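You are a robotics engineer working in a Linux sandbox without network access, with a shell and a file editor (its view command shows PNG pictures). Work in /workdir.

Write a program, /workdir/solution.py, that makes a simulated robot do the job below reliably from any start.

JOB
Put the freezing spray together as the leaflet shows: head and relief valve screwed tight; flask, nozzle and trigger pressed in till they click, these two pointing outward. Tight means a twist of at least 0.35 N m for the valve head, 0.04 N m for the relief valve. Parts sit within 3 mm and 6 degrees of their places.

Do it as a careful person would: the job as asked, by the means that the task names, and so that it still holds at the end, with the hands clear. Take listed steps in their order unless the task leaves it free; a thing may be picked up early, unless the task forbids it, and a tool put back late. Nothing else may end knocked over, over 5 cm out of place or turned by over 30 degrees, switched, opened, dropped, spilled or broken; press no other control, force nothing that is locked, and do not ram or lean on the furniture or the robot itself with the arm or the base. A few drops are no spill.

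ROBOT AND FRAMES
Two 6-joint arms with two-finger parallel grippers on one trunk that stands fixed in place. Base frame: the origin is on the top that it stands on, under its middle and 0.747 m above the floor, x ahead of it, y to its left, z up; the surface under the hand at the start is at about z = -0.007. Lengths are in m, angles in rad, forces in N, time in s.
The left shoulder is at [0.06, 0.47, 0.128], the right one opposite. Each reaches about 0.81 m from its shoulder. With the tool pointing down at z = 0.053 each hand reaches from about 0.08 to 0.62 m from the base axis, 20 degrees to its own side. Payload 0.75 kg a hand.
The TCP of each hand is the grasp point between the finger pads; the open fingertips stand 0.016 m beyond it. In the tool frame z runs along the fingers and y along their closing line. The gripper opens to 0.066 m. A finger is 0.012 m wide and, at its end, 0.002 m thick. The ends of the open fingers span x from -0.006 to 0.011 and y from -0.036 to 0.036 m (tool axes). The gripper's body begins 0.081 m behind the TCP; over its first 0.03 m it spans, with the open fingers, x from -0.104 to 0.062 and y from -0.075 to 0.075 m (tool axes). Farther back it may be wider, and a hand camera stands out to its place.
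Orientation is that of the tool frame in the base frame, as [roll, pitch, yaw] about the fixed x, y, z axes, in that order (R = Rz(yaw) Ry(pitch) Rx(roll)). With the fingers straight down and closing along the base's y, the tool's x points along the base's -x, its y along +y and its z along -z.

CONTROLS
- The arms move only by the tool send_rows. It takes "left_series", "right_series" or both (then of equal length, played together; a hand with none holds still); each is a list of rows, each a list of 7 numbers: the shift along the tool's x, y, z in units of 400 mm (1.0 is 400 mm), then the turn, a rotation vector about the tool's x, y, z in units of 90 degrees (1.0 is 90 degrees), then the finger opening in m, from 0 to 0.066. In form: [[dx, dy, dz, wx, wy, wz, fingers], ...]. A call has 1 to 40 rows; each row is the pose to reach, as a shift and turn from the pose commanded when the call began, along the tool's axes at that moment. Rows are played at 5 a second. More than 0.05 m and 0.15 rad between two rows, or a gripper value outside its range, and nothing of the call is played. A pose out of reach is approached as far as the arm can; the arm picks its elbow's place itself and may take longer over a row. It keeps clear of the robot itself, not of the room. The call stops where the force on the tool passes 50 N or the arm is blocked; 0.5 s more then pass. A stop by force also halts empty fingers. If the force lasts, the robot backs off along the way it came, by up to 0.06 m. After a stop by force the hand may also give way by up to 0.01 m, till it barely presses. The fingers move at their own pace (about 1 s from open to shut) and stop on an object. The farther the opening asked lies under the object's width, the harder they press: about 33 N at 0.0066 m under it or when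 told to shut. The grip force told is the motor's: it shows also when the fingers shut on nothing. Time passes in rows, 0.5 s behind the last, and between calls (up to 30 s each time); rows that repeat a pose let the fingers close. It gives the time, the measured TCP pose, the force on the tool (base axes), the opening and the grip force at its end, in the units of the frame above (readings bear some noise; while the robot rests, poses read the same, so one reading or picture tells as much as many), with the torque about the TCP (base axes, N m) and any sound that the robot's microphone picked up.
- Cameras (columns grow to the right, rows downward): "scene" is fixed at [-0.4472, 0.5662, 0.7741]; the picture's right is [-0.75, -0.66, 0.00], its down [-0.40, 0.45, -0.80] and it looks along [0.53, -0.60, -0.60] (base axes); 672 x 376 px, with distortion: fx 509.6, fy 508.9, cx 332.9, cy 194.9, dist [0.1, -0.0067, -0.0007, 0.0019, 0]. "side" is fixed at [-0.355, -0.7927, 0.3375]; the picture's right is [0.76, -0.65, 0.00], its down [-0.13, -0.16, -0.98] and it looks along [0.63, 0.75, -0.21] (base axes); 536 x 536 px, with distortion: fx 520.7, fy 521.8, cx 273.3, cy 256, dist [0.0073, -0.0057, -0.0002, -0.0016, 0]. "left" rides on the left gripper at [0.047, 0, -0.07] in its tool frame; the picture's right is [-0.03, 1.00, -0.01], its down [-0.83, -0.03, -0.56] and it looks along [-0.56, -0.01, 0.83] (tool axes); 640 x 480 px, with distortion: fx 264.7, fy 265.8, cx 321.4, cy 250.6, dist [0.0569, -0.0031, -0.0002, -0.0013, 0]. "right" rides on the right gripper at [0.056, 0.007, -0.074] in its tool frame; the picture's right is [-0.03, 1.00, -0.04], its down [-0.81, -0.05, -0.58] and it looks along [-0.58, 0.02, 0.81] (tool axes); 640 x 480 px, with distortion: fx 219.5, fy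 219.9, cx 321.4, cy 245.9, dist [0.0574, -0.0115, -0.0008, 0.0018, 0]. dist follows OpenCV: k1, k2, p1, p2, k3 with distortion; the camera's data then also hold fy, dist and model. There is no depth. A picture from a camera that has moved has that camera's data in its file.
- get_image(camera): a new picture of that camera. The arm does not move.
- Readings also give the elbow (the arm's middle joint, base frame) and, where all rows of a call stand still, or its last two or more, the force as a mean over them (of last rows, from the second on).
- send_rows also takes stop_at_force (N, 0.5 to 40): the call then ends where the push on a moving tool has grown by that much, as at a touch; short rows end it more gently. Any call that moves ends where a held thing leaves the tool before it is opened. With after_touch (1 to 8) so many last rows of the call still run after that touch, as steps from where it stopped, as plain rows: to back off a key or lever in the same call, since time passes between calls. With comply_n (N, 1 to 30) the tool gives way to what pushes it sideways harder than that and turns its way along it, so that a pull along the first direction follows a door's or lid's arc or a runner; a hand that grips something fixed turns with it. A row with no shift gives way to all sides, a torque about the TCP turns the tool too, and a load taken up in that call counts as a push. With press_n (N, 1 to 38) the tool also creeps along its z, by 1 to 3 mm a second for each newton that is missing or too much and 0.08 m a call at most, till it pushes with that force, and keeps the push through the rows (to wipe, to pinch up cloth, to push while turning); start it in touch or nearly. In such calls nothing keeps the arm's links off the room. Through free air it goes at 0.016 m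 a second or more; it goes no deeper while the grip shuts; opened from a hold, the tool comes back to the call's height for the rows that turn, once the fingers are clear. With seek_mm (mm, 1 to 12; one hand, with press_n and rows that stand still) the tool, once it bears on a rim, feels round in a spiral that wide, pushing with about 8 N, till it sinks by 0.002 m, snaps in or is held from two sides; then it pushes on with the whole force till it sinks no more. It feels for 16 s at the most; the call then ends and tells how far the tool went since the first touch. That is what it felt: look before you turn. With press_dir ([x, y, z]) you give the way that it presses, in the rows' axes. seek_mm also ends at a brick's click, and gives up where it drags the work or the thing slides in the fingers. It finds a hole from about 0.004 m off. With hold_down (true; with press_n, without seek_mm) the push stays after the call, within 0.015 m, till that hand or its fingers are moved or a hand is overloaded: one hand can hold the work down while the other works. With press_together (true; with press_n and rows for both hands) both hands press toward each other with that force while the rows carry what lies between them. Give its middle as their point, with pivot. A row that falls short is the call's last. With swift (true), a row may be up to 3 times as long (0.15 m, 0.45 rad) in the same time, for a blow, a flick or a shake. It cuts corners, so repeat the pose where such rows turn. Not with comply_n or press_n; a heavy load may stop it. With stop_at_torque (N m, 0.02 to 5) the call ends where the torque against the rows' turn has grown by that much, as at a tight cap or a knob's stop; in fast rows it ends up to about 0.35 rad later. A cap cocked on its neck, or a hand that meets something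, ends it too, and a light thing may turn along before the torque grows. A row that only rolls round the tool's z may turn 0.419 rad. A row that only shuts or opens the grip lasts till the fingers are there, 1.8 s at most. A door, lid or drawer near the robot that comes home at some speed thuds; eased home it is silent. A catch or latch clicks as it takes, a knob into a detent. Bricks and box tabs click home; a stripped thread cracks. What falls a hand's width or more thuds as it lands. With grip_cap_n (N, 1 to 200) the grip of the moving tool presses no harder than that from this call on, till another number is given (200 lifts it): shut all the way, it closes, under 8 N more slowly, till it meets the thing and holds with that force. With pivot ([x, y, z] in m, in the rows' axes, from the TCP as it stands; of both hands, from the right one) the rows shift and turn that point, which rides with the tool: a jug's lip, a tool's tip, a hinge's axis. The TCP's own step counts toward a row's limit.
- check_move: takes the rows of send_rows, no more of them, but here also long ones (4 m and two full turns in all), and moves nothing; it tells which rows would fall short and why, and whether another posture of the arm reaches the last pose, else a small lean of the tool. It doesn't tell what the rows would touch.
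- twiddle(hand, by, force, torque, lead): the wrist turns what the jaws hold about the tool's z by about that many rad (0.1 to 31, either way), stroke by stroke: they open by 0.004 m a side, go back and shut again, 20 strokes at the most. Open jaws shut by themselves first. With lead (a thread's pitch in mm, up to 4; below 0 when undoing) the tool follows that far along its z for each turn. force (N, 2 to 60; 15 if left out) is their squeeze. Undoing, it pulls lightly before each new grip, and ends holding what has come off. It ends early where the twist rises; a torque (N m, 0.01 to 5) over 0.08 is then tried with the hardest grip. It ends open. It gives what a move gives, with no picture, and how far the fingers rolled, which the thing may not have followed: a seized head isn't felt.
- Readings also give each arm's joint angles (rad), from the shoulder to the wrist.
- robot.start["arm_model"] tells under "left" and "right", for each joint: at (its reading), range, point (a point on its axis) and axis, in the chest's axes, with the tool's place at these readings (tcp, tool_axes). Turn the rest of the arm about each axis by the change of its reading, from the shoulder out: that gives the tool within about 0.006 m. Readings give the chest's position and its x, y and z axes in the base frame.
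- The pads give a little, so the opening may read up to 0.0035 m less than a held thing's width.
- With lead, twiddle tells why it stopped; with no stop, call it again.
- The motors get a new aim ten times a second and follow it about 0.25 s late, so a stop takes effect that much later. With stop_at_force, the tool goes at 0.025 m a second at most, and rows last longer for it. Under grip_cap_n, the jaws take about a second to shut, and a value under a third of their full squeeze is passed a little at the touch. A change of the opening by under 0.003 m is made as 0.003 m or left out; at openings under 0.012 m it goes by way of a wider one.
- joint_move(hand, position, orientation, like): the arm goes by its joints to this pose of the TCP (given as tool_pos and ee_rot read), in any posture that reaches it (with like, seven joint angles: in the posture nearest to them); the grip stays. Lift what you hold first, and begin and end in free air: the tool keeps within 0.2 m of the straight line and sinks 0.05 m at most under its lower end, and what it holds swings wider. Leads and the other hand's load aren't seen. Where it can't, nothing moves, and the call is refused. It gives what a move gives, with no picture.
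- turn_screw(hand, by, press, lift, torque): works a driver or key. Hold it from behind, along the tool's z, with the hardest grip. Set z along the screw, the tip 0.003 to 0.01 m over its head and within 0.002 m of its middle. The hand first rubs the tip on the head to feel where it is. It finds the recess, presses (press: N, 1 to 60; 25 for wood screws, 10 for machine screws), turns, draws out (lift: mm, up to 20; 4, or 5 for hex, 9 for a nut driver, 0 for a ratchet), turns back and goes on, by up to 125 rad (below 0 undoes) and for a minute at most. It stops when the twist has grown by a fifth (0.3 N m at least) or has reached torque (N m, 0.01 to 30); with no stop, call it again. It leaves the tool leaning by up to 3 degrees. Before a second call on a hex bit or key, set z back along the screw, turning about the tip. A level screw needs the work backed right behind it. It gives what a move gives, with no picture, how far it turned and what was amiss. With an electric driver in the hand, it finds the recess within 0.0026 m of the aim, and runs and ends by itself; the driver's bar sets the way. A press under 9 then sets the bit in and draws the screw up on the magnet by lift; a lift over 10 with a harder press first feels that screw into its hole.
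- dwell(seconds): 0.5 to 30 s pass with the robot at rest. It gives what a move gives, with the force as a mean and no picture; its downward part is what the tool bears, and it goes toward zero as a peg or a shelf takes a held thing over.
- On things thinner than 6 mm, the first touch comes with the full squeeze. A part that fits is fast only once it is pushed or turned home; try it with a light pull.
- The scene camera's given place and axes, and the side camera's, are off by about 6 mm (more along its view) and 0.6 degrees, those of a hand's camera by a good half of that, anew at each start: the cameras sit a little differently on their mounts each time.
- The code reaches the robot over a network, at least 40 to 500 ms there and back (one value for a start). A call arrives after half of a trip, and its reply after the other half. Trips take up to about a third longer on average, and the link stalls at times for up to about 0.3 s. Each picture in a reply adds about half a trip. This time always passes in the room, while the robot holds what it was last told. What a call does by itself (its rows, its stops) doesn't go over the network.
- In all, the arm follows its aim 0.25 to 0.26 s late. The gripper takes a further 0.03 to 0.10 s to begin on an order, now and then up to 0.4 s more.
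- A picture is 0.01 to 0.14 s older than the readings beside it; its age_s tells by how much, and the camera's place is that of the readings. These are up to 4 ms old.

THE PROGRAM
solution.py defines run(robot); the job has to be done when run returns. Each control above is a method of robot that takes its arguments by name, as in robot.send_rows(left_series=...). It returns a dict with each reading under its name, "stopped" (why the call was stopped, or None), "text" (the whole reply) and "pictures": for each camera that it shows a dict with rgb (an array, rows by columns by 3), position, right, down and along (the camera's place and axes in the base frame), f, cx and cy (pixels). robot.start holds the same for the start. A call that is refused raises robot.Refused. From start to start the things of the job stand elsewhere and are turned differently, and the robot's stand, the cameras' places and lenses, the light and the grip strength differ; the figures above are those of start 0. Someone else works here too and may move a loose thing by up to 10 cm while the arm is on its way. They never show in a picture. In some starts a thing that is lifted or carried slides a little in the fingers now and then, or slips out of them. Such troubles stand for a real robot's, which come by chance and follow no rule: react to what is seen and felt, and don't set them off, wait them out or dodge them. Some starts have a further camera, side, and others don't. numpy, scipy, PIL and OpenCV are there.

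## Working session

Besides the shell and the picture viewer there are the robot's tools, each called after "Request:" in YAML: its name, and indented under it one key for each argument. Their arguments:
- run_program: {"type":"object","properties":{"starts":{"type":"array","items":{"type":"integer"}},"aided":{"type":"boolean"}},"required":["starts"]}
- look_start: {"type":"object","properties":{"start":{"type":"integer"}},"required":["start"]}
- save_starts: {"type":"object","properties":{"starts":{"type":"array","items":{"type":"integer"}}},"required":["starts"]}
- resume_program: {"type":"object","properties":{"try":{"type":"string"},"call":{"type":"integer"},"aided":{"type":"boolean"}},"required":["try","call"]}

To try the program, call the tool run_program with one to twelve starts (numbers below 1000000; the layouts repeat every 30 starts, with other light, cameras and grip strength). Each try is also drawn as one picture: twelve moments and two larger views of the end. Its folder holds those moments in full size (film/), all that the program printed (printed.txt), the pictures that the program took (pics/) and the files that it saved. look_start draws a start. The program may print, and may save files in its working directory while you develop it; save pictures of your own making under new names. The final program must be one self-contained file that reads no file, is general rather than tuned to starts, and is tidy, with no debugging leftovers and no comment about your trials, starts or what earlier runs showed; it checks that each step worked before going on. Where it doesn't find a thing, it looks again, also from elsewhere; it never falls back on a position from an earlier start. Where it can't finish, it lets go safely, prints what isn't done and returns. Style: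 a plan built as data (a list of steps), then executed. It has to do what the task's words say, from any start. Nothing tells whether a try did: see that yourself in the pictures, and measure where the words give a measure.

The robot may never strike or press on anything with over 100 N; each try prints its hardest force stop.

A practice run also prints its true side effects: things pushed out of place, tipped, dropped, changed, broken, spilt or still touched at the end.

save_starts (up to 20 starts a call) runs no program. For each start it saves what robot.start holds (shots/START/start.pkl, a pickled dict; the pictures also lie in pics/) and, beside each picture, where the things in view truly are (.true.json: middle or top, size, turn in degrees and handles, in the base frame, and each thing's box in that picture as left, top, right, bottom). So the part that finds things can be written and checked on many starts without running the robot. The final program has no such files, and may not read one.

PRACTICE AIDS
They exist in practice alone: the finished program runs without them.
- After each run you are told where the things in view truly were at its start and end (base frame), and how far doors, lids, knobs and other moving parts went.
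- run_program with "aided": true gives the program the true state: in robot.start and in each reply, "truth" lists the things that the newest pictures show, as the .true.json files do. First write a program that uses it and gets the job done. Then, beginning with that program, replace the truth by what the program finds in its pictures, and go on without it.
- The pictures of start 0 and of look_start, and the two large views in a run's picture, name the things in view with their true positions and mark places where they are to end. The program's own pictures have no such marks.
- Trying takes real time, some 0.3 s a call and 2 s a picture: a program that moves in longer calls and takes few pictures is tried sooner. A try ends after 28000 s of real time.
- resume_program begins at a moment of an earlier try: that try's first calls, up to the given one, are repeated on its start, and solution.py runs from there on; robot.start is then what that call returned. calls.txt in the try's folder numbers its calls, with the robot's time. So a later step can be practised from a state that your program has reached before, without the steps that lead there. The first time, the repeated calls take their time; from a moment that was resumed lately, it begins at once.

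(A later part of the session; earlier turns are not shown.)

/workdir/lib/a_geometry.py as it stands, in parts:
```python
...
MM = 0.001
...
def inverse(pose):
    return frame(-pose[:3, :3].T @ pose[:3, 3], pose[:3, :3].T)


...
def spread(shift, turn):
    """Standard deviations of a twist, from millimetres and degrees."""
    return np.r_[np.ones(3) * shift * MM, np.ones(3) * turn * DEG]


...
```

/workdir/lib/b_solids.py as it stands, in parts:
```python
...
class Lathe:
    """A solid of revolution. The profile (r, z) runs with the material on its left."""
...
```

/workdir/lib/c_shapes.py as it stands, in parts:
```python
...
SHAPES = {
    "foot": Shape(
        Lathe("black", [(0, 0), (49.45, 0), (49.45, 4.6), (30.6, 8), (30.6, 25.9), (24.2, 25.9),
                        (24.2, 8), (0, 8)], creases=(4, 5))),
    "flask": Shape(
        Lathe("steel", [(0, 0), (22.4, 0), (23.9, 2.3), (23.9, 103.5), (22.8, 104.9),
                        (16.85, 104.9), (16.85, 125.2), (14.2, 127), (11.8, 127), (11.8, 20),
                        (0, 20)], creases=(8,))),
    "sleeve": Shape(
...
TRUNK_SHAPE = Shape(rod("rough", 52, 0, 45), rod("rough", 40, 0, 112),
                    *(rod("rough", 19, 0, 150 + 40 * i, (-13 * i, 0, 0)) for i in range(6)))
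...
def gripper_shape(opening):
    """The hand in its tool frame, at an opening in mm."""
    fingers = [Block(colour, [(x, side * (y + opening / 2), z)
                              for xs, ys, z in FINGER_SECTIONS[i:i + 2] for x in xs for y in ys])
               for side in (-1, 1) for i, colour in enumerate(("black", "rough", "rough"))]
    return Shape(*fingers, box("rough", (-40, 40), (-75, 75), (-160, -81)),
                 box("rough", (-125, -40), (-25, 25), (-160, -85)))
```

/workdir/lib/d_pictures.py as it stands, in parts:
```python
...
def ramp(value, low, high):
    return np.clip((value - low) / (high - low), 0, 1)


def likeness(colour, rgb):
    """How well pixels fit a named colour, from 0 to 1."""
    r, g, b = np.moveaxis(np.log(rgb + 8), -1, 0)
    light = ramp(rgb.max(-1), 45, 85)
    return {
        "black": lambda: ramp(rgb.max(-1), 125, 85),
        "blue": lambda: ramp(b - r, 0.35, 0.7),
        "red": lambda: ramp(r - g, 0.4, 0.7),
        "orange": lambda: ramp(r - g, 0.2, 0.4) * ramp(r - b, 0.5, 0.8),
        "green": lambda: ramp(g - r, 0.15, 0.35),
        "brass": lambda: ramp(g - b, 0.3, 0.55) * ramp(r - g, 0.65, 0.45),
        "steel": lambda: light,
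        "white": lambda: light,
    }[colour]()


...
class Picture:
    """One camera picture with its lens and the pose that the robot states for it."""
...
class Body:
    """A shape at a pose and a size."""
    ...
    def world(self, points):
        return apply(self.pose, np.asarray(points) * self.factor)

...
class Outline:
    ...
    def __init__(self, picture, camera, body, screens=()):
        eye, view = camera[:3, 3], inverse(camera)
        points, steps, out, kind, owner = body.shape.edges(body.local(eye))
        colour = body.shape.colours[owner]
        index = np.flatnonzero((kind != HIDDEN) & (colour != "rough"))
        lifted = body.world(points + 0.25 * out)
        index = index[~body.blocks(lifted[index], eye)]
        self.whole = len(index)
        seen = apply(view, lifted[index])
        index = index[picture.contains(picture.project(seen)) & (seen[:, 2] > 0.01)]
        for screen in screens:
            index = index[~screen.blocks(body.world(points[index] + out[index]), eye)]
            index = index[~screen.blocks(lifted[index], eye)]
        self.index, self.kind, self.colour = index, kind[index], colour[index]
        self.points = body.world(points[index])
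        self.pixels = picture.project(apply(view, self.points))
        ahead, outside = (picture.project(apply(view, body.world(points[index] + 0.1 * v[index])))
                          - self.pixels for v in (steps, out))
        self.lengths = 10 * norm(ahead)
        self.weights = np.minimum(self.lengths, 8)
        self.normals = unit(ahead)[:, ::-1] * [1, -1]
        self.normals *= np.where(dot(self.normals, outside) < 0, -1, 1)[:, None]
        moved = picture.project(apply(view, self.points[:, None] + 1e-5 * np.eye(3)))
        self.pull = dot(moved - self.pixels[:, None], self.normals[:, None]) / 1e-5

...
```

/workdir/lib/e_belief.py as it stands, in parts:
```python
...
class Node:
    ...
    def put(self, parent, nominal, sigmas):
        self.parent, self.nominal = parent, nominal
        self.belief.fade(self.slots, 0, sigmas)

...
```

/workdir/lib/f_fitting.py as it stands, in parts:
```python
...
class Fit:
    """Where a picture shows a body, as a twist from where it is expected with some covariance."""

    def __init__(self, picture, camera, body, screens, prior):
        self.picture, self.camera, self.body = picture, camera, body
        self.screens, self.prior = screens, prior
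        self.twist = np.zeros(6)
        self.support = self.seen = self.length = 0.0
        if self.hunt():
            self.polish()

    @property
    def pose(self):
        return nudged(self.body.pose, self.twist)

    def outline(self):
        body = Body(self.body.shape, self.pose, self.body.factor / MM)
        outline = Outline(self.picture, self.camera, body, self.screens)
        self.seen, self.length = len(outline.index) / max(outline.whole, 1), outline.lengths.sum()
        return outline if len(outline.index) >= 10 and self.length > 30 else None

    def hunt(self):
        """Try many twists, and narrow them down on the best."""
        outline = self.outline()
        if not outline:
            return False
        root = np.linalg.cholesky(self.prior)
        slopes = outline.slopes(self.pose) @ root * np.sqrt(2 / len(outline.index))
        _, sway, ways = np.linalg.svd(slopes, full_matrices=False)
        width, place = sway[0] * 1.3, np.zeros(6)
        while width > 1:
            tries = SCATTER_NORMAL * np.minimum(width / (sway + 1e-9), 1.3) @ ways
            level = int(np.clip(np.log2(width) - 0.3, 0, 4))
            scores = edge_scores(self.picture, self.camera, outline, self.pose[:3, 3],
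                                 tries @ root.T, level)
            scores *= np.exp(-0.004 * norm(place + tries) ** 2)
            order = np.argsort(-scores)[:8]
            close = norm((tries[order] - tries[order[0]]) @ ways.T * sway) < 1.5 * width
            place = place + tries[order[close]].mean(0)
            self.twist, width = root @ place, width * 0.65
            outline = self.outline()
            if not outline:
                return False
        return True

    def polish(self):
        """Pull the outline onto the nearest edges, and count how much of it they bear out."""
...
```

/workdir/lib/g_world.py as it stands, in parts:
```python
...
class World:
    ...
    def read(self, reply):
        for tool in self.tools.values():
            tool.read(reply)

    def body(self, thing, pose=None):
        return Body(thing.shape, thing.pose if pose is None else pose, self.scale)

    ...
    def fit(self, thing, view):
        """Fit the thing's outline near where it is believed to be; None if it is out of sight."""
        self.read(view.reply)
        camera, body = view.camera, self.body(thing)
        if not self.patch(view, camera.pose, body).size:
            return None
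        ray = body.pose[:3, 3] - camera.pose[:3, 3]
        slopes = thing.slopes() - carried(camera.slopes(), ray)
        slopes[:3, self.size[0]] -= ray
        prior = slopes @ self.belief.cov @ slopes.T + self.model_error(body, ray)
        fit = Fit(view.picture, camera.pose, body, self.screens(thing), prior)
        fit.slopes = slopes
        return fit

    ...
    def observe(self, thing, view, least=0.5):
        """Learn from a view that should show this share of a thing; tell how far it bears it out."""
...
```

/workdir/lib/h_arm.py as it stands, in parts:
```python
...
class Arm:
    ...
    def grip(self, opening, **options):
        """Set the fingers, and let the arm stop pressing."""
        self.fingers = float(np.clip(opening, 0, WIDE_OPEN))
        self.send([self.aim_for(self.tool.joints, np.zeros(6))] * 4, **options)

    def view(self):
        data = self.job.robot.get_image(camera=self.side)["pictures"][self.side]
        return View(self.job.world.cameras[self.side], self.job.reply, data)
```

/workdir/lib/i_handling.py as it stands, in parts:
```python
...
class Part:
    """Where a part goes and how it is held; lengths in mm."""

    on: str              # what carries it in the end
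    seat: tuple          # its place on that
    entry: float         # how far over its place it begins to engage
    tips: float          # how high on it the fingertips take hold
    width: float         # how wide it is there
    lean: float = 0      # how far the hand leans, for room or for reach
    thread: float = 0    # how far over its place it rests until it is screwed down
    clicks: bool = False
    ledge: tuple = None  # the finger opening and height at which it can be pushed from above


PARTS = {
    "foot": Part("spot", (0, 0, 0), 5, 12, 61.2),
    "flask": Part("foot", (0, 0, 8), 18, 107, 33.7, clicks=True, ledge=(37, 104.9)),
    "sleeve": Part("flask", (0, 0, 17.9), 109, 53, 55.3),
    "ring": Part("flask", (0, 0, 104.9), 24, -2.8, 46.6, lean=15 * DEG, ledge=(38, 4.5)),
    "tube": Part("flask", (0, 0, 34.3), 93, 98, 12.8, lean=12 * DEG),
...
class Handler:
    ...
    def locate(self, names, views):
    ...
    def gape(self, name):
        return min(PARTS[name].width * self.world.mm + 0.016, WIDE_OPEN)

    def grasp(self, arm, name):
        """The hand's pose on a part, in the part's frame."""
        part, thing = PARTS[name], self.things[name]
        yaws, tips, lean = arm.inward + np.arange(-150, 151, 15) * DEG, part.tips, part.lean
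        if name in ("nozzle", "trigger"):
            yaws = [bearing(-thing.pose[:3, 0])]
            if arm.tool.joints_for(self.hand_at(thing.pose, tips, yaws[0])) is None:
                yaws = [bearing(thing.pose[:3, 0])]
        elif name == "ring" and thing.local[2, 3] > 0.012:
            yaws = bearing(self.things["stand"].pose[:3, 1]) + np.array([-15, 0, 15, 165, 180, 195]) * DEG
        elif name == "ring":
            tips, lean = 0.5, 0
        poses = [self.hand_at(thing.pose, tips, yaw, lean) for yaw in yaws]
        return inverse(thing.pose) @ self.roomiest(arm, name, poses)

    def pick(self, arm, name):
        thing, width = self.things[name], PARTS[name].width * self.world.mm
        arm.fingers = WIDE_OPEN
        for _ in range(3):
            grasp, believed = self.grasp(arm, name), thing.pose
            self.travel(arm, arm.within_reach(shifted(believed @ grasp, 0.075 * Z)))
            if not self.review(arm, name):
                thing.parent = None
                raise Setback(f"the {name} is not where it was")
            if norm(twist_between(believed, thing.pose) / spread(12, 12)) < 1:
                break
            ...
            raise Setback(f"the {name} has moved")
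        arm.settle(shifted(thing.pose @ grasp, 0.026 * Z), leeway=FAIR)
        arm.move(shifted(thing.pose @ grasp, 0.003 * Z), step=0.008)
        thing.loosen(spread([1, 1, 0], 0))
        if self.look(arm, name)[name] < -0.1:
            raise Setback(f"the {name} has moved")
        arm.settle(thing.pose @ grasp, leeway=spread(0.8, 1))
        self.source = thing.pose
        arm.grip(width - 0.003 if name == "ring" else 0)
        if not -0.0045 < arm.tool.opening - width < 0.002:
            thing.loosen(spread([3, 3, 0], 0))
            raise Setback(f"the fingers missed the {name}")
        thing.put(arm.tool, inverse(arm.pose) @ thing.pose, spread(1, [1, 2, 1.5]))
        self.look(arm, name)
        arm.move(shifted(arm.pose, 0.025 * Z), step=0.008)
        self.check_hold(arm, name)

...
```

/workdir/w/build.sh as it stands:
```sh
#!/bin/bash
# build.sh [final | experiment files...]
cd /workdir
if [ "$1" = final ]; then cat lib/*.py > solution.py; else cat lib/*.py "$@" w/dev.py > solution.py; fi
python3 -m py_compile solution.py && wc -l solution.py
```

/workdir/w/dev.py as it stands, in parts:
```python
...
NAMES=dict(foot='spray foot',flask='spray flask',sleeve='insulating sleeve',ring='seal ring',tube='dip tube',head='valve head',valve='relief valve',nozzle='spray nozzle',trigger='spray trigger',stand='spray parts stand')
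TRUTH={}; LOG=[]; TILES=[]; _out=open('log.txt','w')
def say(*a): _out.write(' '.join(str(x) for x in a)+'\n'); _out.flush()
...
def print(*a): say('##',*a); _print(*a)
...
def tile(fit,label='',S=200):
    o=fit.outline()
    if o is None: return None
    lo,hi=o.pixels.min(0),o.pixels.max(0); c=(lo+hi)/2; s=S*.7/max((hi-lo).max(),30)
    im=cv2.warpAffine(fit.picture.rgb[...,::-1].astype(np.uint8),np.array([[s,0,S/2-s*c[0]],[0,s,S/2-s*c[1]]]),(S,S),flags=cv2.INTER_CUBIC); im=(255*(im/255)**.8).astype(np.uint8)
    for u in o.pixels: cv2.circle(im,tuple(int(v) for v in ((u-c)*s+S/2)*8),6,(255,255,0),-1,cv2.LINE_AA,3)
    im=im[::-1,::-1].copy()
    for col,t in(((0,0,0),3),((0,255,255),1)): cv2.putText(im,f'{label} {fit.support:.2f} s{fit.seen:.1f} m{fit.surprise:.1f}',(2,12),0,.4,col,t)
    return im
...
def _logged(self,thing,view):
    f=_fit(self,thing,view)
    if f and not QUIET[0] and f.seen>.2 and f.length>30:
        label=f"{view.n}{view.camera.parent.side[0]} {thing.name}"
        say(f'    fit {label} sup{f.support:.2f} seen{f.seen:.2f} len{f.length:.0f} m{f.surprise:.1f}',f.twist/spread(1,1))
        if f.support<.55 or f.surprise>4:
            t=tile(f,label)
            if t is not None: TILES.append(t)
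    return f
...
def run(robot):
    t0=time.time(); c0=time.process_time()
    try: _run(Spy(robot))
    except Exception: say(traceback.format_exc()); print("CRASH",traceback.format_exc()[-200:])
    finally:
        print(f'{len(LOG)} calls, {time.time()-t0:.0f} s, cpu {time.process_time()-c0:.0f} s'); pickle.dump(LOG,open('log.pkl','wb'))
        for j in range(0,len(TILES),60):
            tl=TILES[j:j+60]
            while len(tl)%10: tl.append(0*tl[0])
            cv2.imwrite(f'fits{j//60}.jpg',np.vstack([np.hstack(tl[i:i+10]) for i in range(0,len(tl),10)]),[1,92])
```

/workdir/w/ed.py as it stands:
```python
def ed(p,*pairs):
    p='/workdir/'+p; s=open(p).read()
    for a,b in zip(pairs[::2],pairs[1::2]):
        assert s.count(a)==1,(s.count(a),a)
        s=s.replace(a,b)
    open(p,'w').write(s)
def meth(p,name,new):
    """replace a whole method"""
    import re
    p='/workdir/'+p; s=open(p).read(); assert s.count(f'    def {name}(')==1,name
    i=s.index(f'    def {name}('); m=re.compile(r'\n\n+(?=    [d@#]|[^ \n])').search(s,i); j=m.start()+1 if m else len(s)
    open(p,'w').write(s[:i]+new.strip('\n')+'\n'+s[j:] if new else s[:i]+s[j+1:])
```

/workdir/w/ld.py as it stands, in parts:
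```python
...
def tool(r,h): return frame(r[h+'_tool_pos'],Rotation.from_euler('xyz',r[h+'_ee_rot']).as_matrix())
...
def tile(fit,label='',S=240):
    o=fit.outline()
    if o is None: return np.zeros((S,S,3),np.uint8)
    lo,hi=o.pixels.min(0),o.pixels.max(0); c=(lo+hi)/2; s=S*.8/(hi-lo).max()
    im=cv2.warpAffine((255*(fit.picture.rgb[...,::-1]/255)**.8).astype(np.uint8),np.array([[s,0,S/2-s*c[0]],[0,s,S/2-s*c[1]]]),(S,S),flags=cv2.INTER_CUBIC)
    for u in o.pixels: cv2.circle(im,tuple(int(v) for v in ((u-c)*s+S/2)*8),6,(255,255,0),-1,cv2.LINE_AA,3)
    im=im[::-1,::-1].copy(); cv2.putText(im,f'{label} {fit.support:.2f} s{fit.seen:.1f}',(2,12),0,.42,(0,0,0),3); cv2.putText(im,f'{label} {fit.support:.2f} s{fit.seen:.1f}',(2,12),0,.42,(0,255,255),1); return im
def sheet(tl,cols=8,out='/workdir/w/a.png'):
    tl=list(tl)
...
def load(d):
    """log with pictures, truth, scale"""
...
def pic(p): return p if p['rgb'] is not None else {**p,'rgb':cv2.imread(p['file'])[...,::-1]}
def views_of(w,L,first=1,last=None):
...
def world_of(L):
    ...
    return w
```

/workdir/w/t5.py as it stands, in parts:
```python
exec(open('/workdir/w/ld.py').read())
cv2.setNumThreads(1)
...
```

View /workdir/w/a.png

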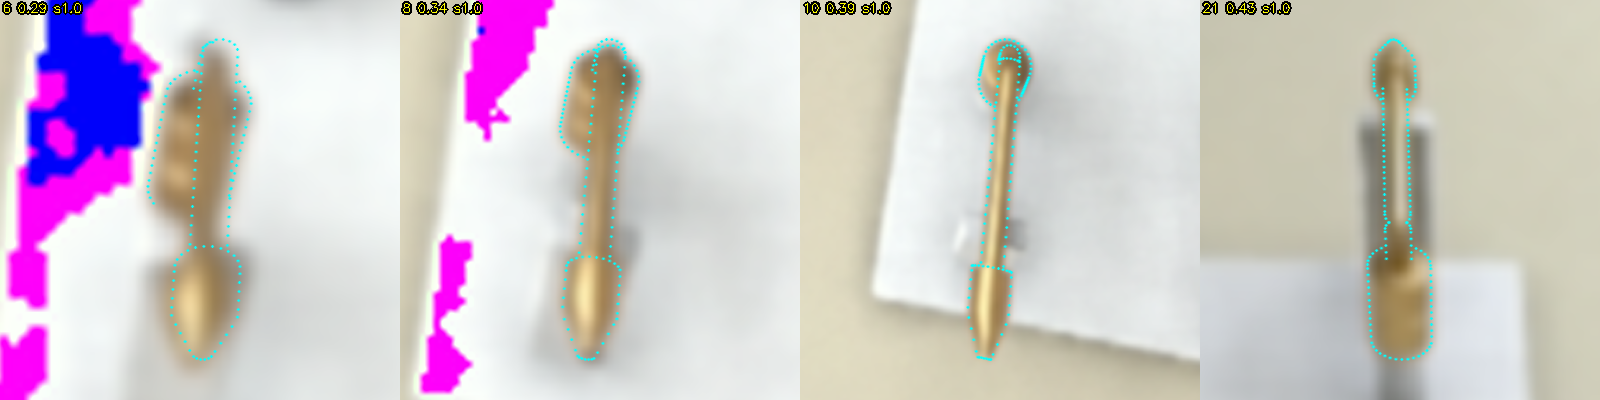

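```bash
cd /workdir && export OMP_NUM_THREADS=1 OPENBLAS_NUM_THREADS=1 && cat > /tmp/e.py <<'E'
exec(open('/workdir/w/ed.py').read())
ed('lib/d_pictures.py','light = ramp(rgb.max(-1), 45, 85)','light = ramp(rgb.max(-1), 35, 70)',
'ramp(b - r, 0.35, 0.7)','ramp(b - r, 0.3, 0.55)','ramp(r - g, 0.4, 0.7)','ramp(r - g, 0.3, 0.55)',
'ramp(r - g, 0.2, 0.4) * ramp(r - b, 0.5, 0.8)','ramp(r - g, 0.18, 0.33) * ramp(r - b, 0.4, 0.65)',
'ramp(g - b, 0.3, 0.55) * ramp(r - g, 0.65, 0.45)','ramp(g - b, 0.15, 0.36) * ramp(r - g, 0.55, 0.38)',
'''        "white": lambda: light,
''','''        "mirror": lambda: light,
        "white": lambda: light,
''','self.weights = np.minimum(self.lengths, 8)','self.weights = np.minimum(self.lengths, 8) * np.where(self.colour == "mirror", 0.4, 1)')
ed('lib/c_shapes.py','''        Lathe("steel", [(0, 0), (22.4, 0), (23.9, 2.3), (23.9, 103.5), (22.8, 104.9),
                        (16.85, 104.9), (16.85, 125.2), (14.2, 127), (11.8, 127), (11.8, 20),
                        (0, 20)], creases=(8,))),''','''        Lathe("mirror", [(0, 0), (22.4, 0), (23.9, 2.3), (23.9, 101), (0, 101)]),
        Lathe("steel", [(0, 100), (23.8, 100), (23.9, 103.5), (22.8, 104.9), (16.85, 104.9),
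                        (16.85, 125.2), (14.2, 127), (13, 127), (11.8, 125.8), (11.8, 102),
                        (0, 102)], creases=(2, 8))),''')
ed('lib/i_handling.py','''    lean: float = 0 ''','''    squash: float = 0    # how far a soft part is squeezed
    lean: float = 0 ''','Part("spot", (0, 0, 0), 5, 12, 61.2)','Part("spot", (0, 0, 0), 5, 12, 61.2, squash=9)','24, -2.8, 46.6, lean','24, -2.8, 46.6, squash=3, lean',
'''        thing, width = self.things[name], PARTS[name].width * self.world.mm
        arm.fingers''','''        part, thing = PARTS[name], self.things[name]
        arm.fingers''',
'''        arm.grip(width - 0.003 if name == "ring" else 0)
        if not -0.0045 < arm.tool.opening - width < 0.002:
''','''        arm.grip((part.width - part.squash) * self.world.mm if part.squash else 0)
        if not -4.5 - part.squash < arm.tool.opening / self.world.mm - part.width < 2:
            arm.grip(self.gape(name))
''')
ed('w/dev.py','''        if f.support<.55''','''        key=lambda b:next((k for k,s in SHAPES.items() if s is b.shape),None) or ('trunk' if b.shape is TRUNK_SHAPE else next(round(t.opening/MM,1) for t in self.tools.values() if t.body().shape is b.shape))
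        FITS.append(dict(n=view.n,side=view.camera.parent.side,cast=view.camera.cast,camera=f.camera,prior=f.prior,bodies=[(key(b),b.pose,b.factor/MM) for b in(f.body,*f.screens)],support=f.support,held=isinstance(thing.parent,Tool)))
        if f.support<.55''','TILES=[];','TILES=[]; FITS=[];',"pickle.dump(LOG,open('log.pkl','wb'))","pickle.dump(LOG,open('log.pkl','wb')); pickle.dump(FITS,open('fits.pkl','wb'))",
'fit.picture.rgb[...,::-1].astype(np.uint8)','fit.picture.rgb[...,::-1].clip(0,255).astype(np.uint8)')
ed('w/ld.py','(255*(fit.picture.rgb[...,::-1]/255)**.8)','(255*(fit.picture.rgb[...,::-1].clip(0,255)/255)**.8)')
open('/workdir/w/ld.py','a').write('''def refits(d,want=lambda r:True):
    L,_,_=load(d); P={}
    for r in pickle.load(open(d+'/fits.pkl','rb')):
        r['name']=r['bodies'][0][0]
        if not want(r): continue
        if r['n'] not in P: P={r['n']:Picture(pic(L[r['n']]['pictures'][r['side']]),r['cast'])}
        B=[Body(SHAPES[k] if k in SHAPES else TRUNK_SHAPE if k=='trunk' else gripper_shape(k),p,s) for k,p,s in r['bodies']]
        yield r,Fit(P[r['n']],r['camera'],B[0],B[1:],r['prior'])
''')
E
python3 /tmp/e.py; cat > w/t1.py <<'E'
exec(open('/workdir/w/ld.py').read())
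L,T,k=load('runs/031_start0'); w=world_of(L); V=views_of(w,L,1,22); tl=[]
for n in ['foot','head','sleeve','flask']: print(n,w.locate(w.things[n],V))
t=w.things['flask']
for v in V+views_of(w,L,22,38):
    if v.n==33: w.read(v.reply); t.put(v.tool,inverse(v.tool.pose)@t.pose,spread(1,[1,2,1.5]))
    f=w.fit(t,v)
    if f and f.outline(): tl.append(tile(f,str(v.n),400)); print(v.n,f.twist/spread(1,1),f.surprise); w.observe(t,v)
sheet(tl,5)
E
python3 w/t1.py
```

```text
foot True
head True
sleeve True
flask True
6 [-0.1   0.76  0.63  0.11  0.06 -0.02] 0.6597368943748158
8 [-0.49  0.33  0.43 -0.    0.16  0.02] 0.7394775336495482
10 [ 0.15 -0.68 -0.34 -0.12 -0.05 -0.03] 0.7569182911799317
12 [ 0.27  0.02  0.04 -0.   -0.02 -0.03] 0.26035736138186716
21 [ 0.09  0.18 -0.72 -0.   -0.05  0.  ] 0.4016548633359195
24 [ 0.38 -0.37 -0.94 -0.13 -0.06 -0.03] 0.9552951054668445
26 [-0.2  -0.39 -0.22 -0.06  0.01  0.  ] 0.7049151539820275
30 [ 0.14  0.22  0.78 -0.13 -0.06 -0.02] 1.2131922249584923
33 [ 0.26 -0.44 -2.81  1.52 -0.25 -0.01] 2.123231165402249
35 [-0.25 -0.03 -0.54  0.13  0.12 -0.  ] 1.16088461401446
37 [-0.04  0.05 -0.19  0.04  0.02 -0.  ] 0.4949393647237444
```

View /workdir/w/a.png

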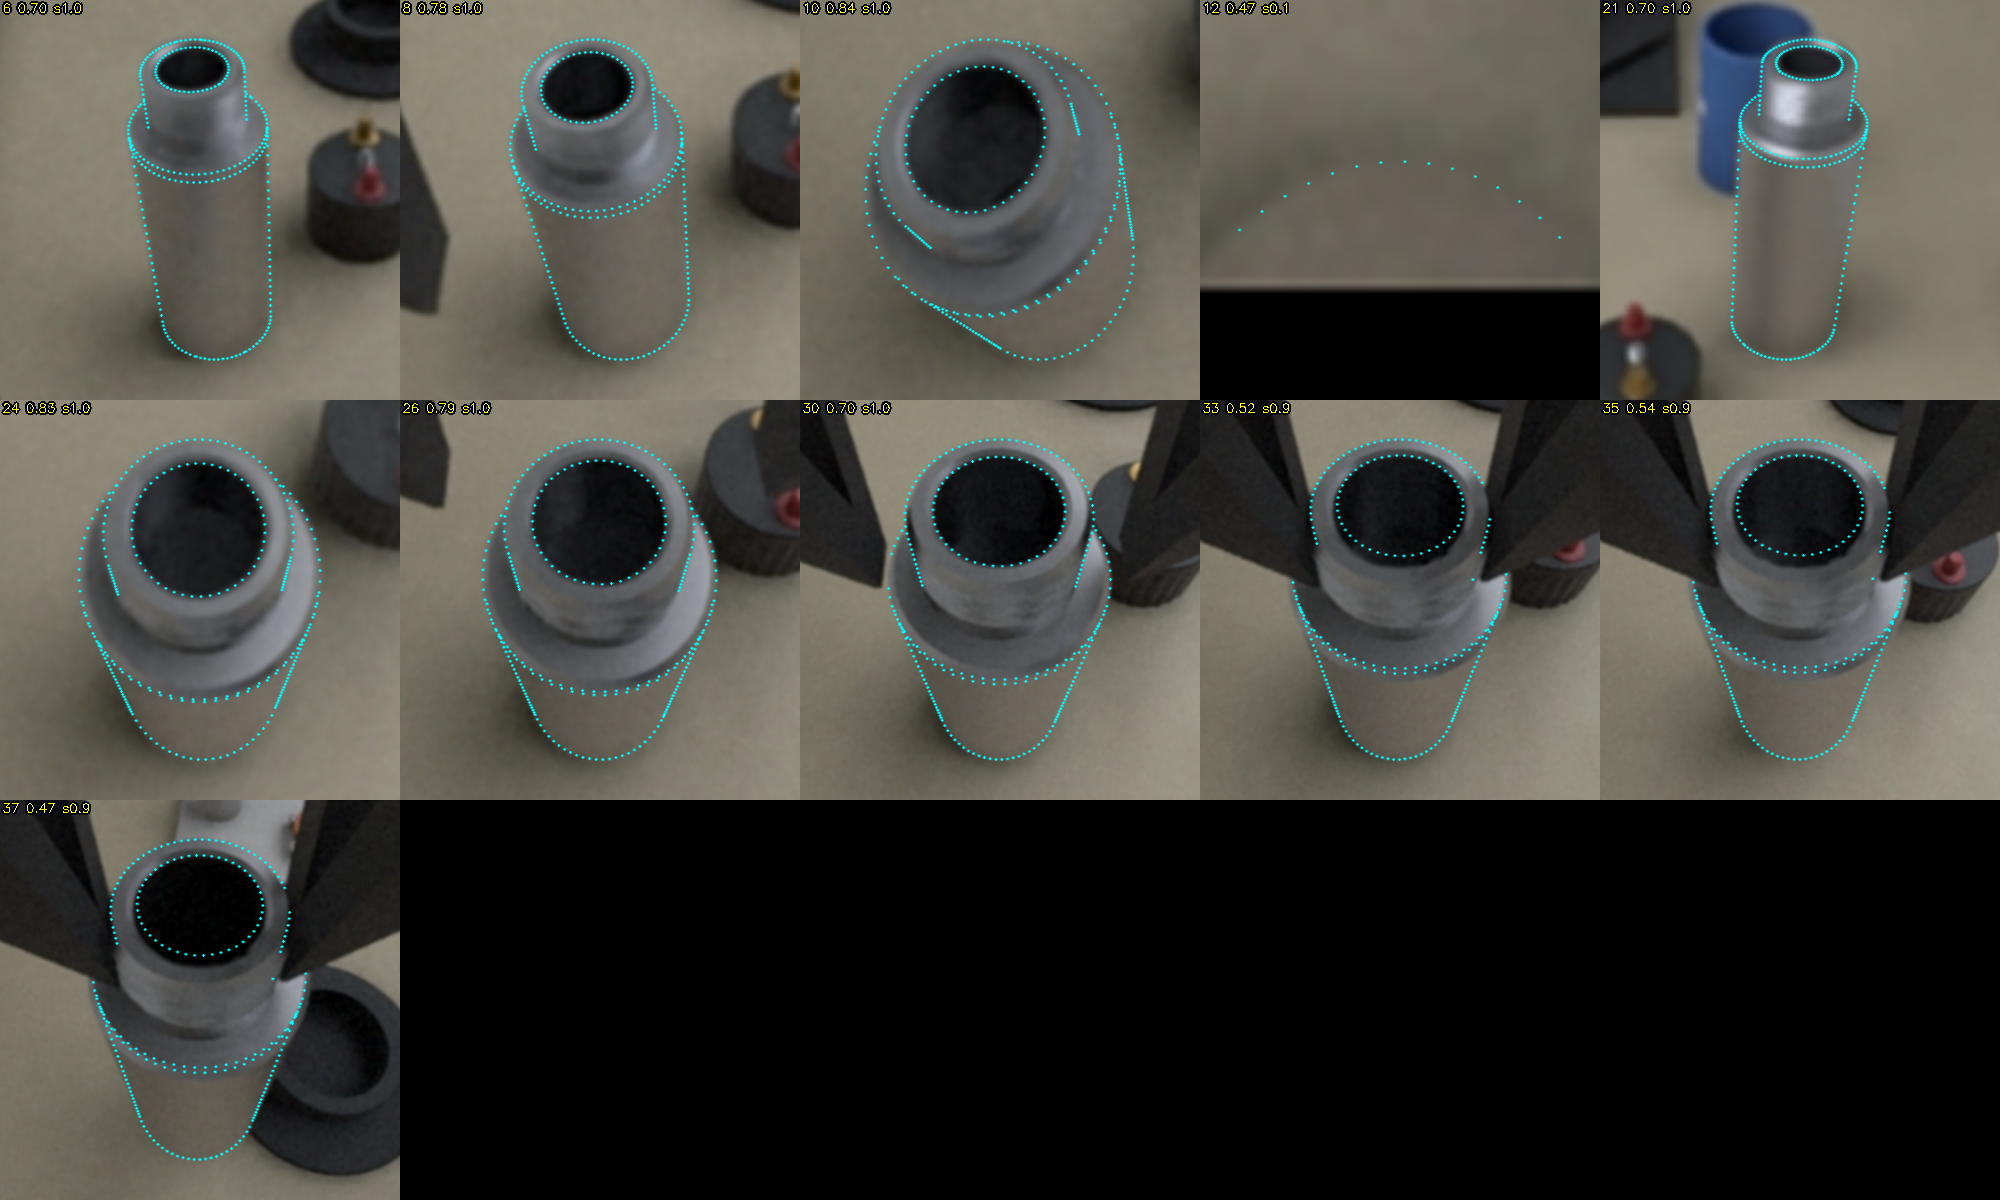

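```bash
cd /workdir && export OMP_NUM_THREADS=1 OPENBLAS_NUM_THREADS=1 && cat > /tmp/e.py <<'E'
exec(open('/workdir/w/ed.py').read())
ed('lib/c_shapes.py','(23.9, 101), (0, 101)]','(23.9, 102), (0, 104)]','(0, 100), (23.8, 100), (23.9, 103.5)','(0, 103.5), (23.9, 103.5)','''(11.8, 102),
                        (0, 102)], creases=(2, 8))''','''(11.8, 105),
                        (0, 105)], creases=(7,))''')
ed('lib/f_fitting.py','''        self.twist = np.zeros(6)
        self.support = self.seen = self.length = 0.0
        if self.hunt():
            self.polish()
''','''        self.twist = np.zeros(6)
        self.support = self.seen = self.length = 0.0
        if self.hunt(breadth):
            self.polish()

    @classmethod
    def best(cls, *setting):
        """The best of a wide search and, unless that is beyond doubt, of narrower ones."""
        fits = []
        for breadth in (1.3, 0.45, 0):
            fits.append(cls(*setting, breadth))
            if not 0.1 < fits[0].support < 0.85:
                break
        return max(fits, key=lambda fit: fit.support - 0.003 * fit.surprise ** 2)
''','screens, prior):','screens, prior, breadth=1.3):','def hunt(self):','def hunt(self, breadth):','"""Try many twists, and','"""Try many twists within so many standard deviations, and','sway[0] * 1.3','sway[0] * breadth','(sway + 1e-9), 1.3)','(sway + 1e-9), breadth)')
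ed('lib/g_world.py','fit = Fit(view.picture, camera.pose, body','fit = Fit.best(view.picture, camera.pose, body')
E
python3 /tmp/e.py; sed -i 's/print(v.n,f.twist/print(v.n,f.support,f.twist/' w/t1.py; python3 w/t1.py; w/build.sh
```

```text
foot True
head True
sleeve True
flask True
6 0.8028462622573811 [ 0.08  1.03  0.52  0.14  0.06 -0.  ] 0.7177183993386234
8 0.8657064299576975 [-0.43  0.37  0.51  0.01  0.15  0.01] 0.7148975413708247
10 0.8293914248389668 [ 0.11 -0.65 -0.23 -0.1  -0.02 -0.02] 0.6889348006252739
12 0.4702533951553055 [ 0.42 -0.05  0.04 -0.01 -0.03 -0.05] 0.4020972694746209
21 0.7504269192673849 [ 0.11  0.14 -0.73  0.03 -0.04 -0.  ] 0.4534312446066513
24 0.812946535668985 [ 0.43 -0.4  -0.82 -0.17 -0.06 -0.03] 0.9810506198462605
26 0.830224182846182 [-0.14 -0.41 -0.22 -0.06  0.    0.01] 0.6835364240534866
30 0.7798962723608344 [ 0.13  0.18  0.71 -0.12 -0.06 -0.02] 1.1191511988838372
33 0.6839906273002211 [ 0.05 -0.2   0.66 -0.08  0.01  0.  ] 0.5257039975183332
35 0.7257515334970079 [-0.04 -0.04  0.08 -0.02  0.02  0.  ] 0.3061394842311982
37 0.6575789872294995 [-0.07  0.09  0.04  0.04  0.03 -0.  ] 0.47724035826272443
1933 solution.py
```

Request:
run_program:
  starts: [0,1,7]
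  aided: true

```text
start 0: the program ran to its end; ended at 363 s after 246 calls; force stops 0; side effects: none; picture: runs/032_start0/film.png
truly, at the start (base frame, m): spray foot middle [0.134, -0.01, 0.006], turned -97.0 degrees; insulating sleeve middle [0.205, 0.312, 0.031], turned -121.0 degrees; seal ring middle [0.104, -0.141, 0.011]; dip tube middle [0.171, -0.178, 0.057], turned -103.0 degrees; spray flask middle [0.213, 0.189, 0.056], turned -133.0 degrees; valve head middle [0.148, 0.131, 0.018], turned -88.0 degrees; relief valve middle [0.07, -0.227, 0.017], turned -145.0 degrees; spray nozzle middle [0.074, -0.296, 0.041], turned -100.0 degrees; spray trigger middle [0.15, -0.296, 0.037], turned 80.0 degrees; drying beads tub middle [0.449, -0.695, 0.038], turned -134.0 degrees; spray parts stand middle [0.123, -0.22, 0.045], turned -100.0 degrees
truly, at the end (base frame, m): spray foot middle [0.134, -0.01, 0.006], turned -97.0 degrees; insulating sleeve middle [0.134, -0.01, 0.056], turned -122.0 degrees; seal ring middle [0.084, -0.1, 0.0]; dip tube middle [0.166, -0.177, 0.057], turned -101.0 degrees; spray flask middle [0.134, -0.01, 0.065], turned -135.0 degrees; valve head middle [0.148, 0.131, 0.018], turned -88.0 degrees; relief valve middle [0.066, -0.228, 0.017], turned -143.0 degrees; spray nozzle middle [0.072, -0.297, 0.041], turned -99.0 degrees; spray trigger middle [0.148, -0.295, 0.037], turned 82.0 degrees; spray parts stand middle [0.119, -0.22, 0.045], turned -99.0 degrees
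Setback (lay the seal ring round the neck): the ring does not show in the fingers
Setback (lay the seal ring round the neck): the ring does not show in the fingers
Setback (lay the seal ring round the neck): the ring does not show in the fingers
Setback (lay the seal ring round the neck): the ring is not where it was
Not done: lay the seal ring round the neck; hang the dip tube into the flask; set the valve head on the neck; hold the spray steady; screw the valve head tight; turn the pegs clear of the holding hand; screw the relief valve on tight; press the trigger on, pointing outward; press the nozzle on, pointing outward; check that the valve head is still tight; clear the hands and check the spray
247 calls, 421 s, cpu 67 s

start 1: the program ran to its end; ended at 180 s after 98 calls; force stops 0; side effects: none; picture: runs/032_start1/film.png
truly, at the start (base frame, m): spray foot middle [0.159, 0.143, 0.011], turned -103.0 degrees; insulating sleeve middle [0.232, 0.305, 0.034], turned -83.0 degrees; seal ring middle [0.138, -0.112, 0.015]; dip tube middle [0.205, -0.143, 0.061], turned 33.0 degrees; spray flask middle [0.318, 0.161, 0.06], turned -113.0 degrees; valve head middle [0.161, 0.309, 0.022], turned -108.0 degrees; relief valve middle [0.134, -0.172, 0.021], turned 35.0 degrees; spray nozzle middle [0.115, -0.262, 0.045], turned -98.0 degrees; spray trigger middle [0.189, -0.259, 0.041], turned 82.0 degrees; leaflet middle [0.47, 0.034, 0.128], turned -98.0 degrees; spray parts stand middle [0.16, -0.186, 0.048], turned -98.0 degrees; drying beads tub middle [0.427, -0.572, 0.035], turned -159.0 degrees
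truly, at the end (base frame, m): spray foot middle [0.098, 0.202, 0.011], turned -102.0 degrees; insulating sleeve middle [0.232, 0.305, 0.034], turned -83.0 degrees; seal ring middle [0.138, -0.112, 0.015]; dip tube middle [0.205, -0.143, 0.061], turned 33.0 degrees; spray flask middle [0.318, 0.161, 0.06], turned -113.0 degrees; valve head middle [0.161, 0.309, 0.022], turned -108.0 degrees; relief valve middle [0.134, -0.172, 0.021], turned 35.0 degrees; spray nozzle middle [0.115, -0.262, 0.045], turned -98.0 degrees; spray trigger middle [0.189, -0.259, 0.041], turned 82.0 degrees; spray parts stand middle [0.16, -0.186, 0.048], turned -98.0 degrees; drying beads tub middle [0.427, -0.572, 0.035], turned -159.0 degrees
Setback (stand the foot where both hands reach it): the foot has moved
Setback (stand the foot where both hands reach it): the foot is not where it was
Setback (stand the foot where both hands reach it): stopped in row 4 (left hand): the held thing left the tool; the commanded pose is now the measured one
Setback (stand the foot where both hands reach it): the foot does not show in the fingers
Not done: stand the foot where both hands reach it; press the flask into the foot; slide the sleeve over the flask; lay the seal ring round the neck; hang the dip tube into the flask; set the valve head on the neck; hold the spray steady; screw the valve head tight; turn the pegs clear of the holding hand; screw the relief valve on tight; press the trigger on, pointing outward; press the nozzle on, pointing outward; check that the valve head is still tight; clear the hands and check the spray
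99 calls, 219 s, cpu 54 s

start 7: the program ran to its end; ended at 198 s after 105 calls; force stops 0; side effects: none; picture: runs/032_start7/film.png
truly, at the start (base frame, m): spray foot middle [0.154, -0.103, 0.009], turned 90.0 degrees; insulating sleeve middle [0.202, -0.357, 0.032], turned 133.0 degrees; seal ring middle [0.165, 0.04, 0.013]; dip tube middle [0.094, 0.063, 0.057], turned 171.0 degrees; spray flask middle [0.108, -0.245, 0.056], turned 113.0 degrees; valve head middle [0.216, -0.256, 0.019], turned 126.0 degrees; relief valve middle [0.146, 0.087, 0.019], turned -108.0 degrees; spray nozzle middle [0.159, 0.19, 0.042], turned 92.0 degrees; spray trigger middle [0.091, 0.188, 0.036], turned -86.0 degrees; spray parts stand middle [0.13, 0.111, 0.045], turned 92.0 degrees
truly, at the end (base frame, m): spray foot middle [0.154, -0.104, 0.009], turned 90.0 degrees; insulating sleeve middle [0.202, -0.357, 0.032], turned 133.0 degrees; seal ring middle [0.165, 0.04, 0.013]; dip tube middle [0.094, 0.063, 0.057], turned 171.0 degrees; spray flask middle [0.108, -0.245, 0.056], turned 113.0 degrees; valve head middle [0.216, -0.256, 0.019], turned 126.0 degrees; relief valve middle [0.146, 0.087, 0.019], turned -108.0 degrees; spray nozzle middle [0.159, 0.19, 0.042], turned 92.0 degrees; spray trigger middle [0.091, 0.188, 0.036], turned -86.0 degrees; spray parts stand middle [0.13, 0.111, 0.045], turned 92.0 degrees
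Setback (stand the foot where both hands reach it): stopped in row 4 (right hand): the held thing left the tool; the commanded pose is now the measured one
Setback (stand the foot where both hands reach it): stopped in row 4 (right hand): the held thing left the tool; the commanded pose is now the measured one
Setback (stand the foot where both hands reach it): the foot does not show in the fingers
Setback (stand the foot where both hands reach it): the foot does not show in the fingers
Not done: stand the foot where both hands reach it; press the flask into the foot; slide the sleeve over the flask; lay the seal ring round the neck; hang the dip tube into the flask; set the valve head on the neck; hold the spray steady; screw the valve head tight; turn the pegs clear of the holding hand; screw the relief valve on tight; press the trigger on, pointing outward; press the nozzle on, pointing outward; check that the valve head is still tight; clear the hands and check the spray
106 calls, 231 s, cpu 46 s
```

```bash
cd /workdir && sed -i 's/o={a:(len(b) if .series. in a else np.round(b,3).tolist()) for a,b in kw.items() if a!=.hand.}/o={a:(len(b) if "series" in a else np.round(b,3).tolist()) for a,b in kw.items() if "hand" not in kw}/' w/dev.py; cat > w/lg.sh <<'E'
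#!/bin/bash
# lg.sh run from to  (call numbers)
awk -v a=$2 -v b=$3 '/^  [0-9]/{n=$1} n>=a&&n<=b' /workdir/runs/$1/log.txt | sed -E 's/ T \[[^]]*\]//; s/\{position[^}]*\}//; s/ +/ /g' | cut -c1-${4:-170}
E
chmod +x w/lg.sh; w/lg.sh 032_start1 22 60 | grep -v "fit.*\(ring\|stand\|tube\|valve\)"; echo; w/lg.sh 032_start0 36 150 | grep -v -E "^ [0-9]+ t[0-9.]+ \{(left|right): [0-9]+\}.*g[0-9.]+$"
```

```text
 22 t63.8 {right: 14} [ 174.8 -375.5 219.2] F [7.3, 7.0, 5.0] op66.0 g0.0
 23 t67.5 {left: 14} [152.9 137.1 102.7] F [-2.6, 12.4, 0.2] op66.0 g0.1
 fit 24l foot sup0.86 seen1.00 len1057 m1.4 [-0. 1. 0.6 0.3 0.2 0. ]
 25 t69.7 {left: 5} [152.8 137.6 62. ] F [0.0, -1.7, 7.1] op66.0 g0.0
 fit 26l foot sup0.01 seen0.99 len1297 m0.7 [-0.1 0.4 0.2 0. -0. -0. ]
## Setback (stand the foot where both hands reach it): the foot has moved
== None recover call 26 real 113 k 0.969
 27 t70.8 joint_movel [152.8 137.6 62. ] F [1.9, -3.2, 0.7] op66.0 g0.1
 28 t72.2 {left: 4, grip_cap_n: 200} [152.8 137.6 62. ] F [-0.4, 0.0, -0.4] op66.0 g0.1
 29 t74.0 {left: 6} [152.6 137.7 69.7] F [0.4, -1.2, -10.6] op66.0 g0.1
 30 t74.8 joint_mover [ 174.8 -375.7 219.1] F [3.0, 3.2, 6.0] op66.0 g0.2
 31 t76.2 {right: 4, grip_cap_n: 200} [ 175.2 -376.3 219.1] F [2.6, 3.3, 4.7] op66.0 g0.1
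 32 t78.0 {right: 6} [ 174.7 -377.4 227.9] F [-5.4, -5.3, -8.1] op66.0 g0.1
== 1 set_foot call 32 real 119 k 0.969
 33 t81.4 {left: 14} [182.4 377.2 220.7] F [1.8, -4.2, -8.2] op66.0 g0.1
 34 t85.2 {left: 14} [154.2 136.4 102. ] F [-2.8, 12.9, -0.1] op66.0 g0.0
 fit 35l foot sup0.03 seen1.00 len1095 m3.8 [-3.9 3.9 0.3 0.1 0.1 -0. ]
search foot 1 False [156. 143.9 -5. ] 0 <foot [0.098, 0.201, 0.011] y-102.0 t0 z[-0.002, 0.023]>
## Setback (stand the foot where both hands reach it): the foot is not where it was
== None recover call 35 real 125 k 0.970
 36 t87.5 joint_movel [154.2 136.4 102. ] F [-0.8, -0.5, -1.7] op66.0 g0.1
 37 t88.9 {left: 4, grip_cap_n: 200} [154.2 136.4 102. ] F [0.4, -0.1, -2.1] op66.0 g0.1
 38 t90.7 {left: 6} [154.2 137.4 109.6] F [0.0, -2.2, -10.1] op66.0 g0.0
 39 t91.5 joint_mover [ 174.7 -377.4 227.9] F [1.0, 0.5, 2.4] op66.0 g0.0
 40 t92.9 {right: 4, grip_cap_n: 200} [ 174.7 -377.4 227.9] F [0.0, 1.4, 2.0] op66.0 g0.1
 41 t94.7 {right: 6} [ 173.9 -378.5 235.6] F [-4.7, -4.8, -8.6] op66.0 g0.0
== 1 set_foot call 41 real 131 k 0.970
 42 t98.1 {left: 14} [182.2 373.8 220.6] F [2.8, -4.2, -8.7] op66.0 g0.1
 44 t100.1 {left: 6} [177.2 274.9 221.1] F [-4.1, 9.6, -5.2] op66.0 g0.1
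 46 t102.0 {left: 6} [178.1 176.9 223.6] F [-3.5, 10.8, -5.8] op66.0 g0.0
 48 t104.0 {left: 6} [175.8 76.9 224.8] F [-1.0, 6.7, -0.3] op66.0 g0.1
 50 t107.6 {left: 14} [181.2 374. 221.5] F [6.9, -8.0, 4.8] op66.0 g0.1
 51 t109.4 {right: 6} [ 171.7 -374.2 220.3] F [7.5, 1.8, 7.4] op66.0 g0.0
 53 t111.3 {right: 6} [ 171.7 -277.4 220. ] F [-4.9, -8.3, -5.1] op66.0 g0.0
 55 t113.3 {right: 6} [ 175. -182.5 222.4] F [-3.8, -10.4, -6.1] op66.0 g0.1
 57 t115.2 {right: 6} [178.4 -84.8 224.6] F [-5.4, -14.3, -7.1] op66.0 g0.1
search foot 8 True [ 95.2 201.1 -5. ] 0 <foot [0.098, 0.201, 0.011] y-102.0 t0 z[-0.002, 0.023]>
 59 t124.7 {right: 14} [ 173.3 -376.1 221.6] F [6.9, 7.2, 2.8] op66.0 g0.0
 60 t127.7 {left: 10} [ 92.9 193.3 100.6] F [-0.4, 9.5, 0.2] op66.0 g0.1
 fit 61l foot sup0.85 seen1.00 len1077 m1.0 [-0.6 0.5 0.1 0.2 0.1 0. ]

 fit 39l flask sup0.70 seen0.93 len873 m0.2 [ 0.1 0. -0. 0. -0. 0. ]
 fit 39l foot sup0.79 seen0.58 len565 m1.5 [-0.8 -0.1 0.5 0.1 0.2 -0. ]
sink left 1.0 False
 51 t99.5 {left: 3} [135.4 -12.9 123. ] F [2.7, -8.2, 30.4] op32.4 g32.4 heard: snap
 fit 57l foot sup0.89 seen0.56 len377 m0.3 [ 0. 0.4 -0. 0. -0. 0. ]
 fit 57l flask sup0.86 seen0.84 len482 m0.5 [ 0. 0.3 0.3 0.1 -0. 0. ]
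true flask[0. 0. 0.]y-38t0
== 3 mount sleeve call 57 real 159 k 0.993
 fit 59l head sup0.96 seen1.00 len328 m0.6 [ 0.6 -0.2 0. 0.2 -0.1 0.2]
 fit 59l sleeve sup0.85 seen1.00 len851 m0.9 [ 0.3 -0.4 -0.8 0.1 -0. 0. ]
 fit 61l sleeve sup0.80 seen1.00 len1064 m0.6 [ 0.3 -0.1 -0.5 -0. -0. 0. ]
 fit 64l sleeve sup0.79 seen1.00 len1345 m0.4 [ 0. 0.3 -0.2 0. -0. 0. ]
 fit 69l sleeve sup0.73 seen1.00 len1367 m0.5 [-0.3 -0.2 -0.3 0. -0.1 0. ]
 fit 71l sleeve sup0.80 seen1.00 len1368 m0.3 [-0.1 -0.1 0. -0.2 0. 0. ]
in hand sleeve swing -0 [ 0.3 0.1 -0.2] [ 0.8 -0.7] op -1.3
 fit 73l sleeve sup0.85 seen1.00 len1370 m0.3 [-0.1 0. 0.1 -0. 0.1 0. ]
 fit 73l foot sup0.81 seen0.34 len255 m0.4 [ 0.7 0.2 0.1 0.1 -0. -0. ]
 fit 73l flask sup0.55 seen0.39 len219 m0.4 [ 0.1 0. -0.2 -0. 0.1 -0. ]
 fit 76l sleeve sup0.79 seen1.00 len1370 m0.3 [ 0.1 0.1 -0. 0.1 -0.1 -0. ]
 fit 76l foot sup0.76 seen0.42 len350 m1.3 [-0.7 -0.1 0.8 0. 0.2 -0. ]
 fit 76l flask sup0.26 seen0.29 len170 m0.4 [-0.1 -0. -0.3 -0. -0.1 0. ]
sink left -1.9 False
 fit 109l foot sup0.78 seen0.50 len340 m0.5 [-0.5 -0.1 0.2 0. -0.1 -0. ]
 fit 109l flask sup0.89 seen0.69 len370 m0.6 [-0.1 0.4 0.4 -0. 0. 0. ]
 fit 109l sleeve sup0.80 seen0.43 len240 m0.5 [ 0.1 0. -1.4 0.2 -0.2 -0. ]
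true sleeve[0. 0. 0.2]y13t0
== 4 mount ring call 109 real 230 k 0.993
 fit 112r foot sup0.89 seen0.54 len445 m2.3 [-1.2 1.2 1.9 -0.3 0.2 0.1]
 fit 112r ring sup0.97 seen0.81 len307 m1.1 [-0.7 1.8 -0.6 0. -0. -0.1]
 fit 112r valve sup0.85 seen1.00 len131 m1.3 [-1.6 2.5 -0.3 -0. -0.1 -0.1]
 fit 112r stand sup0.95 seen0.60 len1257 m2.4 [ 0.3 -0.3 -1.7 0.2 0.1 -0.3]
 fit 112r head sup0.89 seen0.58 len303 m1.4 [ 0.1 1.6 0.2 0.3 -0.3 -0.3]
 fit 112r tube sup0.98 seen0.65 len177 m0.8 [-0.2 0. 0.3 -0.2 -0.5 -0. ]
 fit 112r nozzle sup0.96 seen0.34 len172 m0.7 [ 0. 0.4 0.1 -0.4 -0.6 0.2]
 fit 112r trigger sup0.86 seen0.95 len407 m0.9 [ 0.8 -1.2 0.2 -0.9 -0.3 -0.4]
 fit 114r ring sup0.97 seen0.82 len341 m1.1 [-0.4 0.5 -0. -0. -0. -0. ]
 fit 119r ring sup0.99 seen0.82 len378 m0.5 [-0.3 -0.1 -0.2 -0. 0. -0. ]
 fit 123r ring sup0.98 seen0.69 len328 m1.9 [ 0.9 0.4 -1.4 -0.1 -2.3 0.1]
 fit 125r ring sup0.68 seen0.91 len437 m5.4 [-1.3 -0. -3.2 0.6 -4.4 0. ]
in hand ring swing -85 [1.9 0.3 3.2] [-8.4 0.1] op -3.0
 fit 127r ring sup0.00 seen0.91 len438 m0.0 [0. 0. 0. 0. 0. 0.]
 fit 127r ring sup0.02 seen1.00 len554 m3.9 [11.3 -8.6 -6.4 4.2 5.6 -0. ]
true ring[ 99. 25.5 -102.9]y135t0
## Setback (lay the seal ring round the neck): the ring does not show in the fingers
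== None recover call 127 real 259 k 0.991
 128 t196.0 joint_movel [178.5 383. 217. ] F [0.5, 0.3, 1.1] op65.6 g0.0
 129 t197.4 {left: 4, grip_cap_n: 200} [178.5 383. 217. ] F [-0.5, -0.6, 0.6] op65.6 g0.1
 131 t200.1 joint_mover [121.8 -82.7 161.1] F [-0.4, -6.0, -4.1] op43.2 g0.0
 132 t201.7 {right: 4, grip_cap_n: 200} [121.9 -82.3 161.1] F [0.0, 4.4, 0.7] op59.2 g0.1
== 4 mount ring call 133 real 265 k 0.991
search ring 8 True [ 87.5 -100.8 -3.6] 0 <ring [0.082, -0.098, 0.0] yNone tNone z0.007>
```

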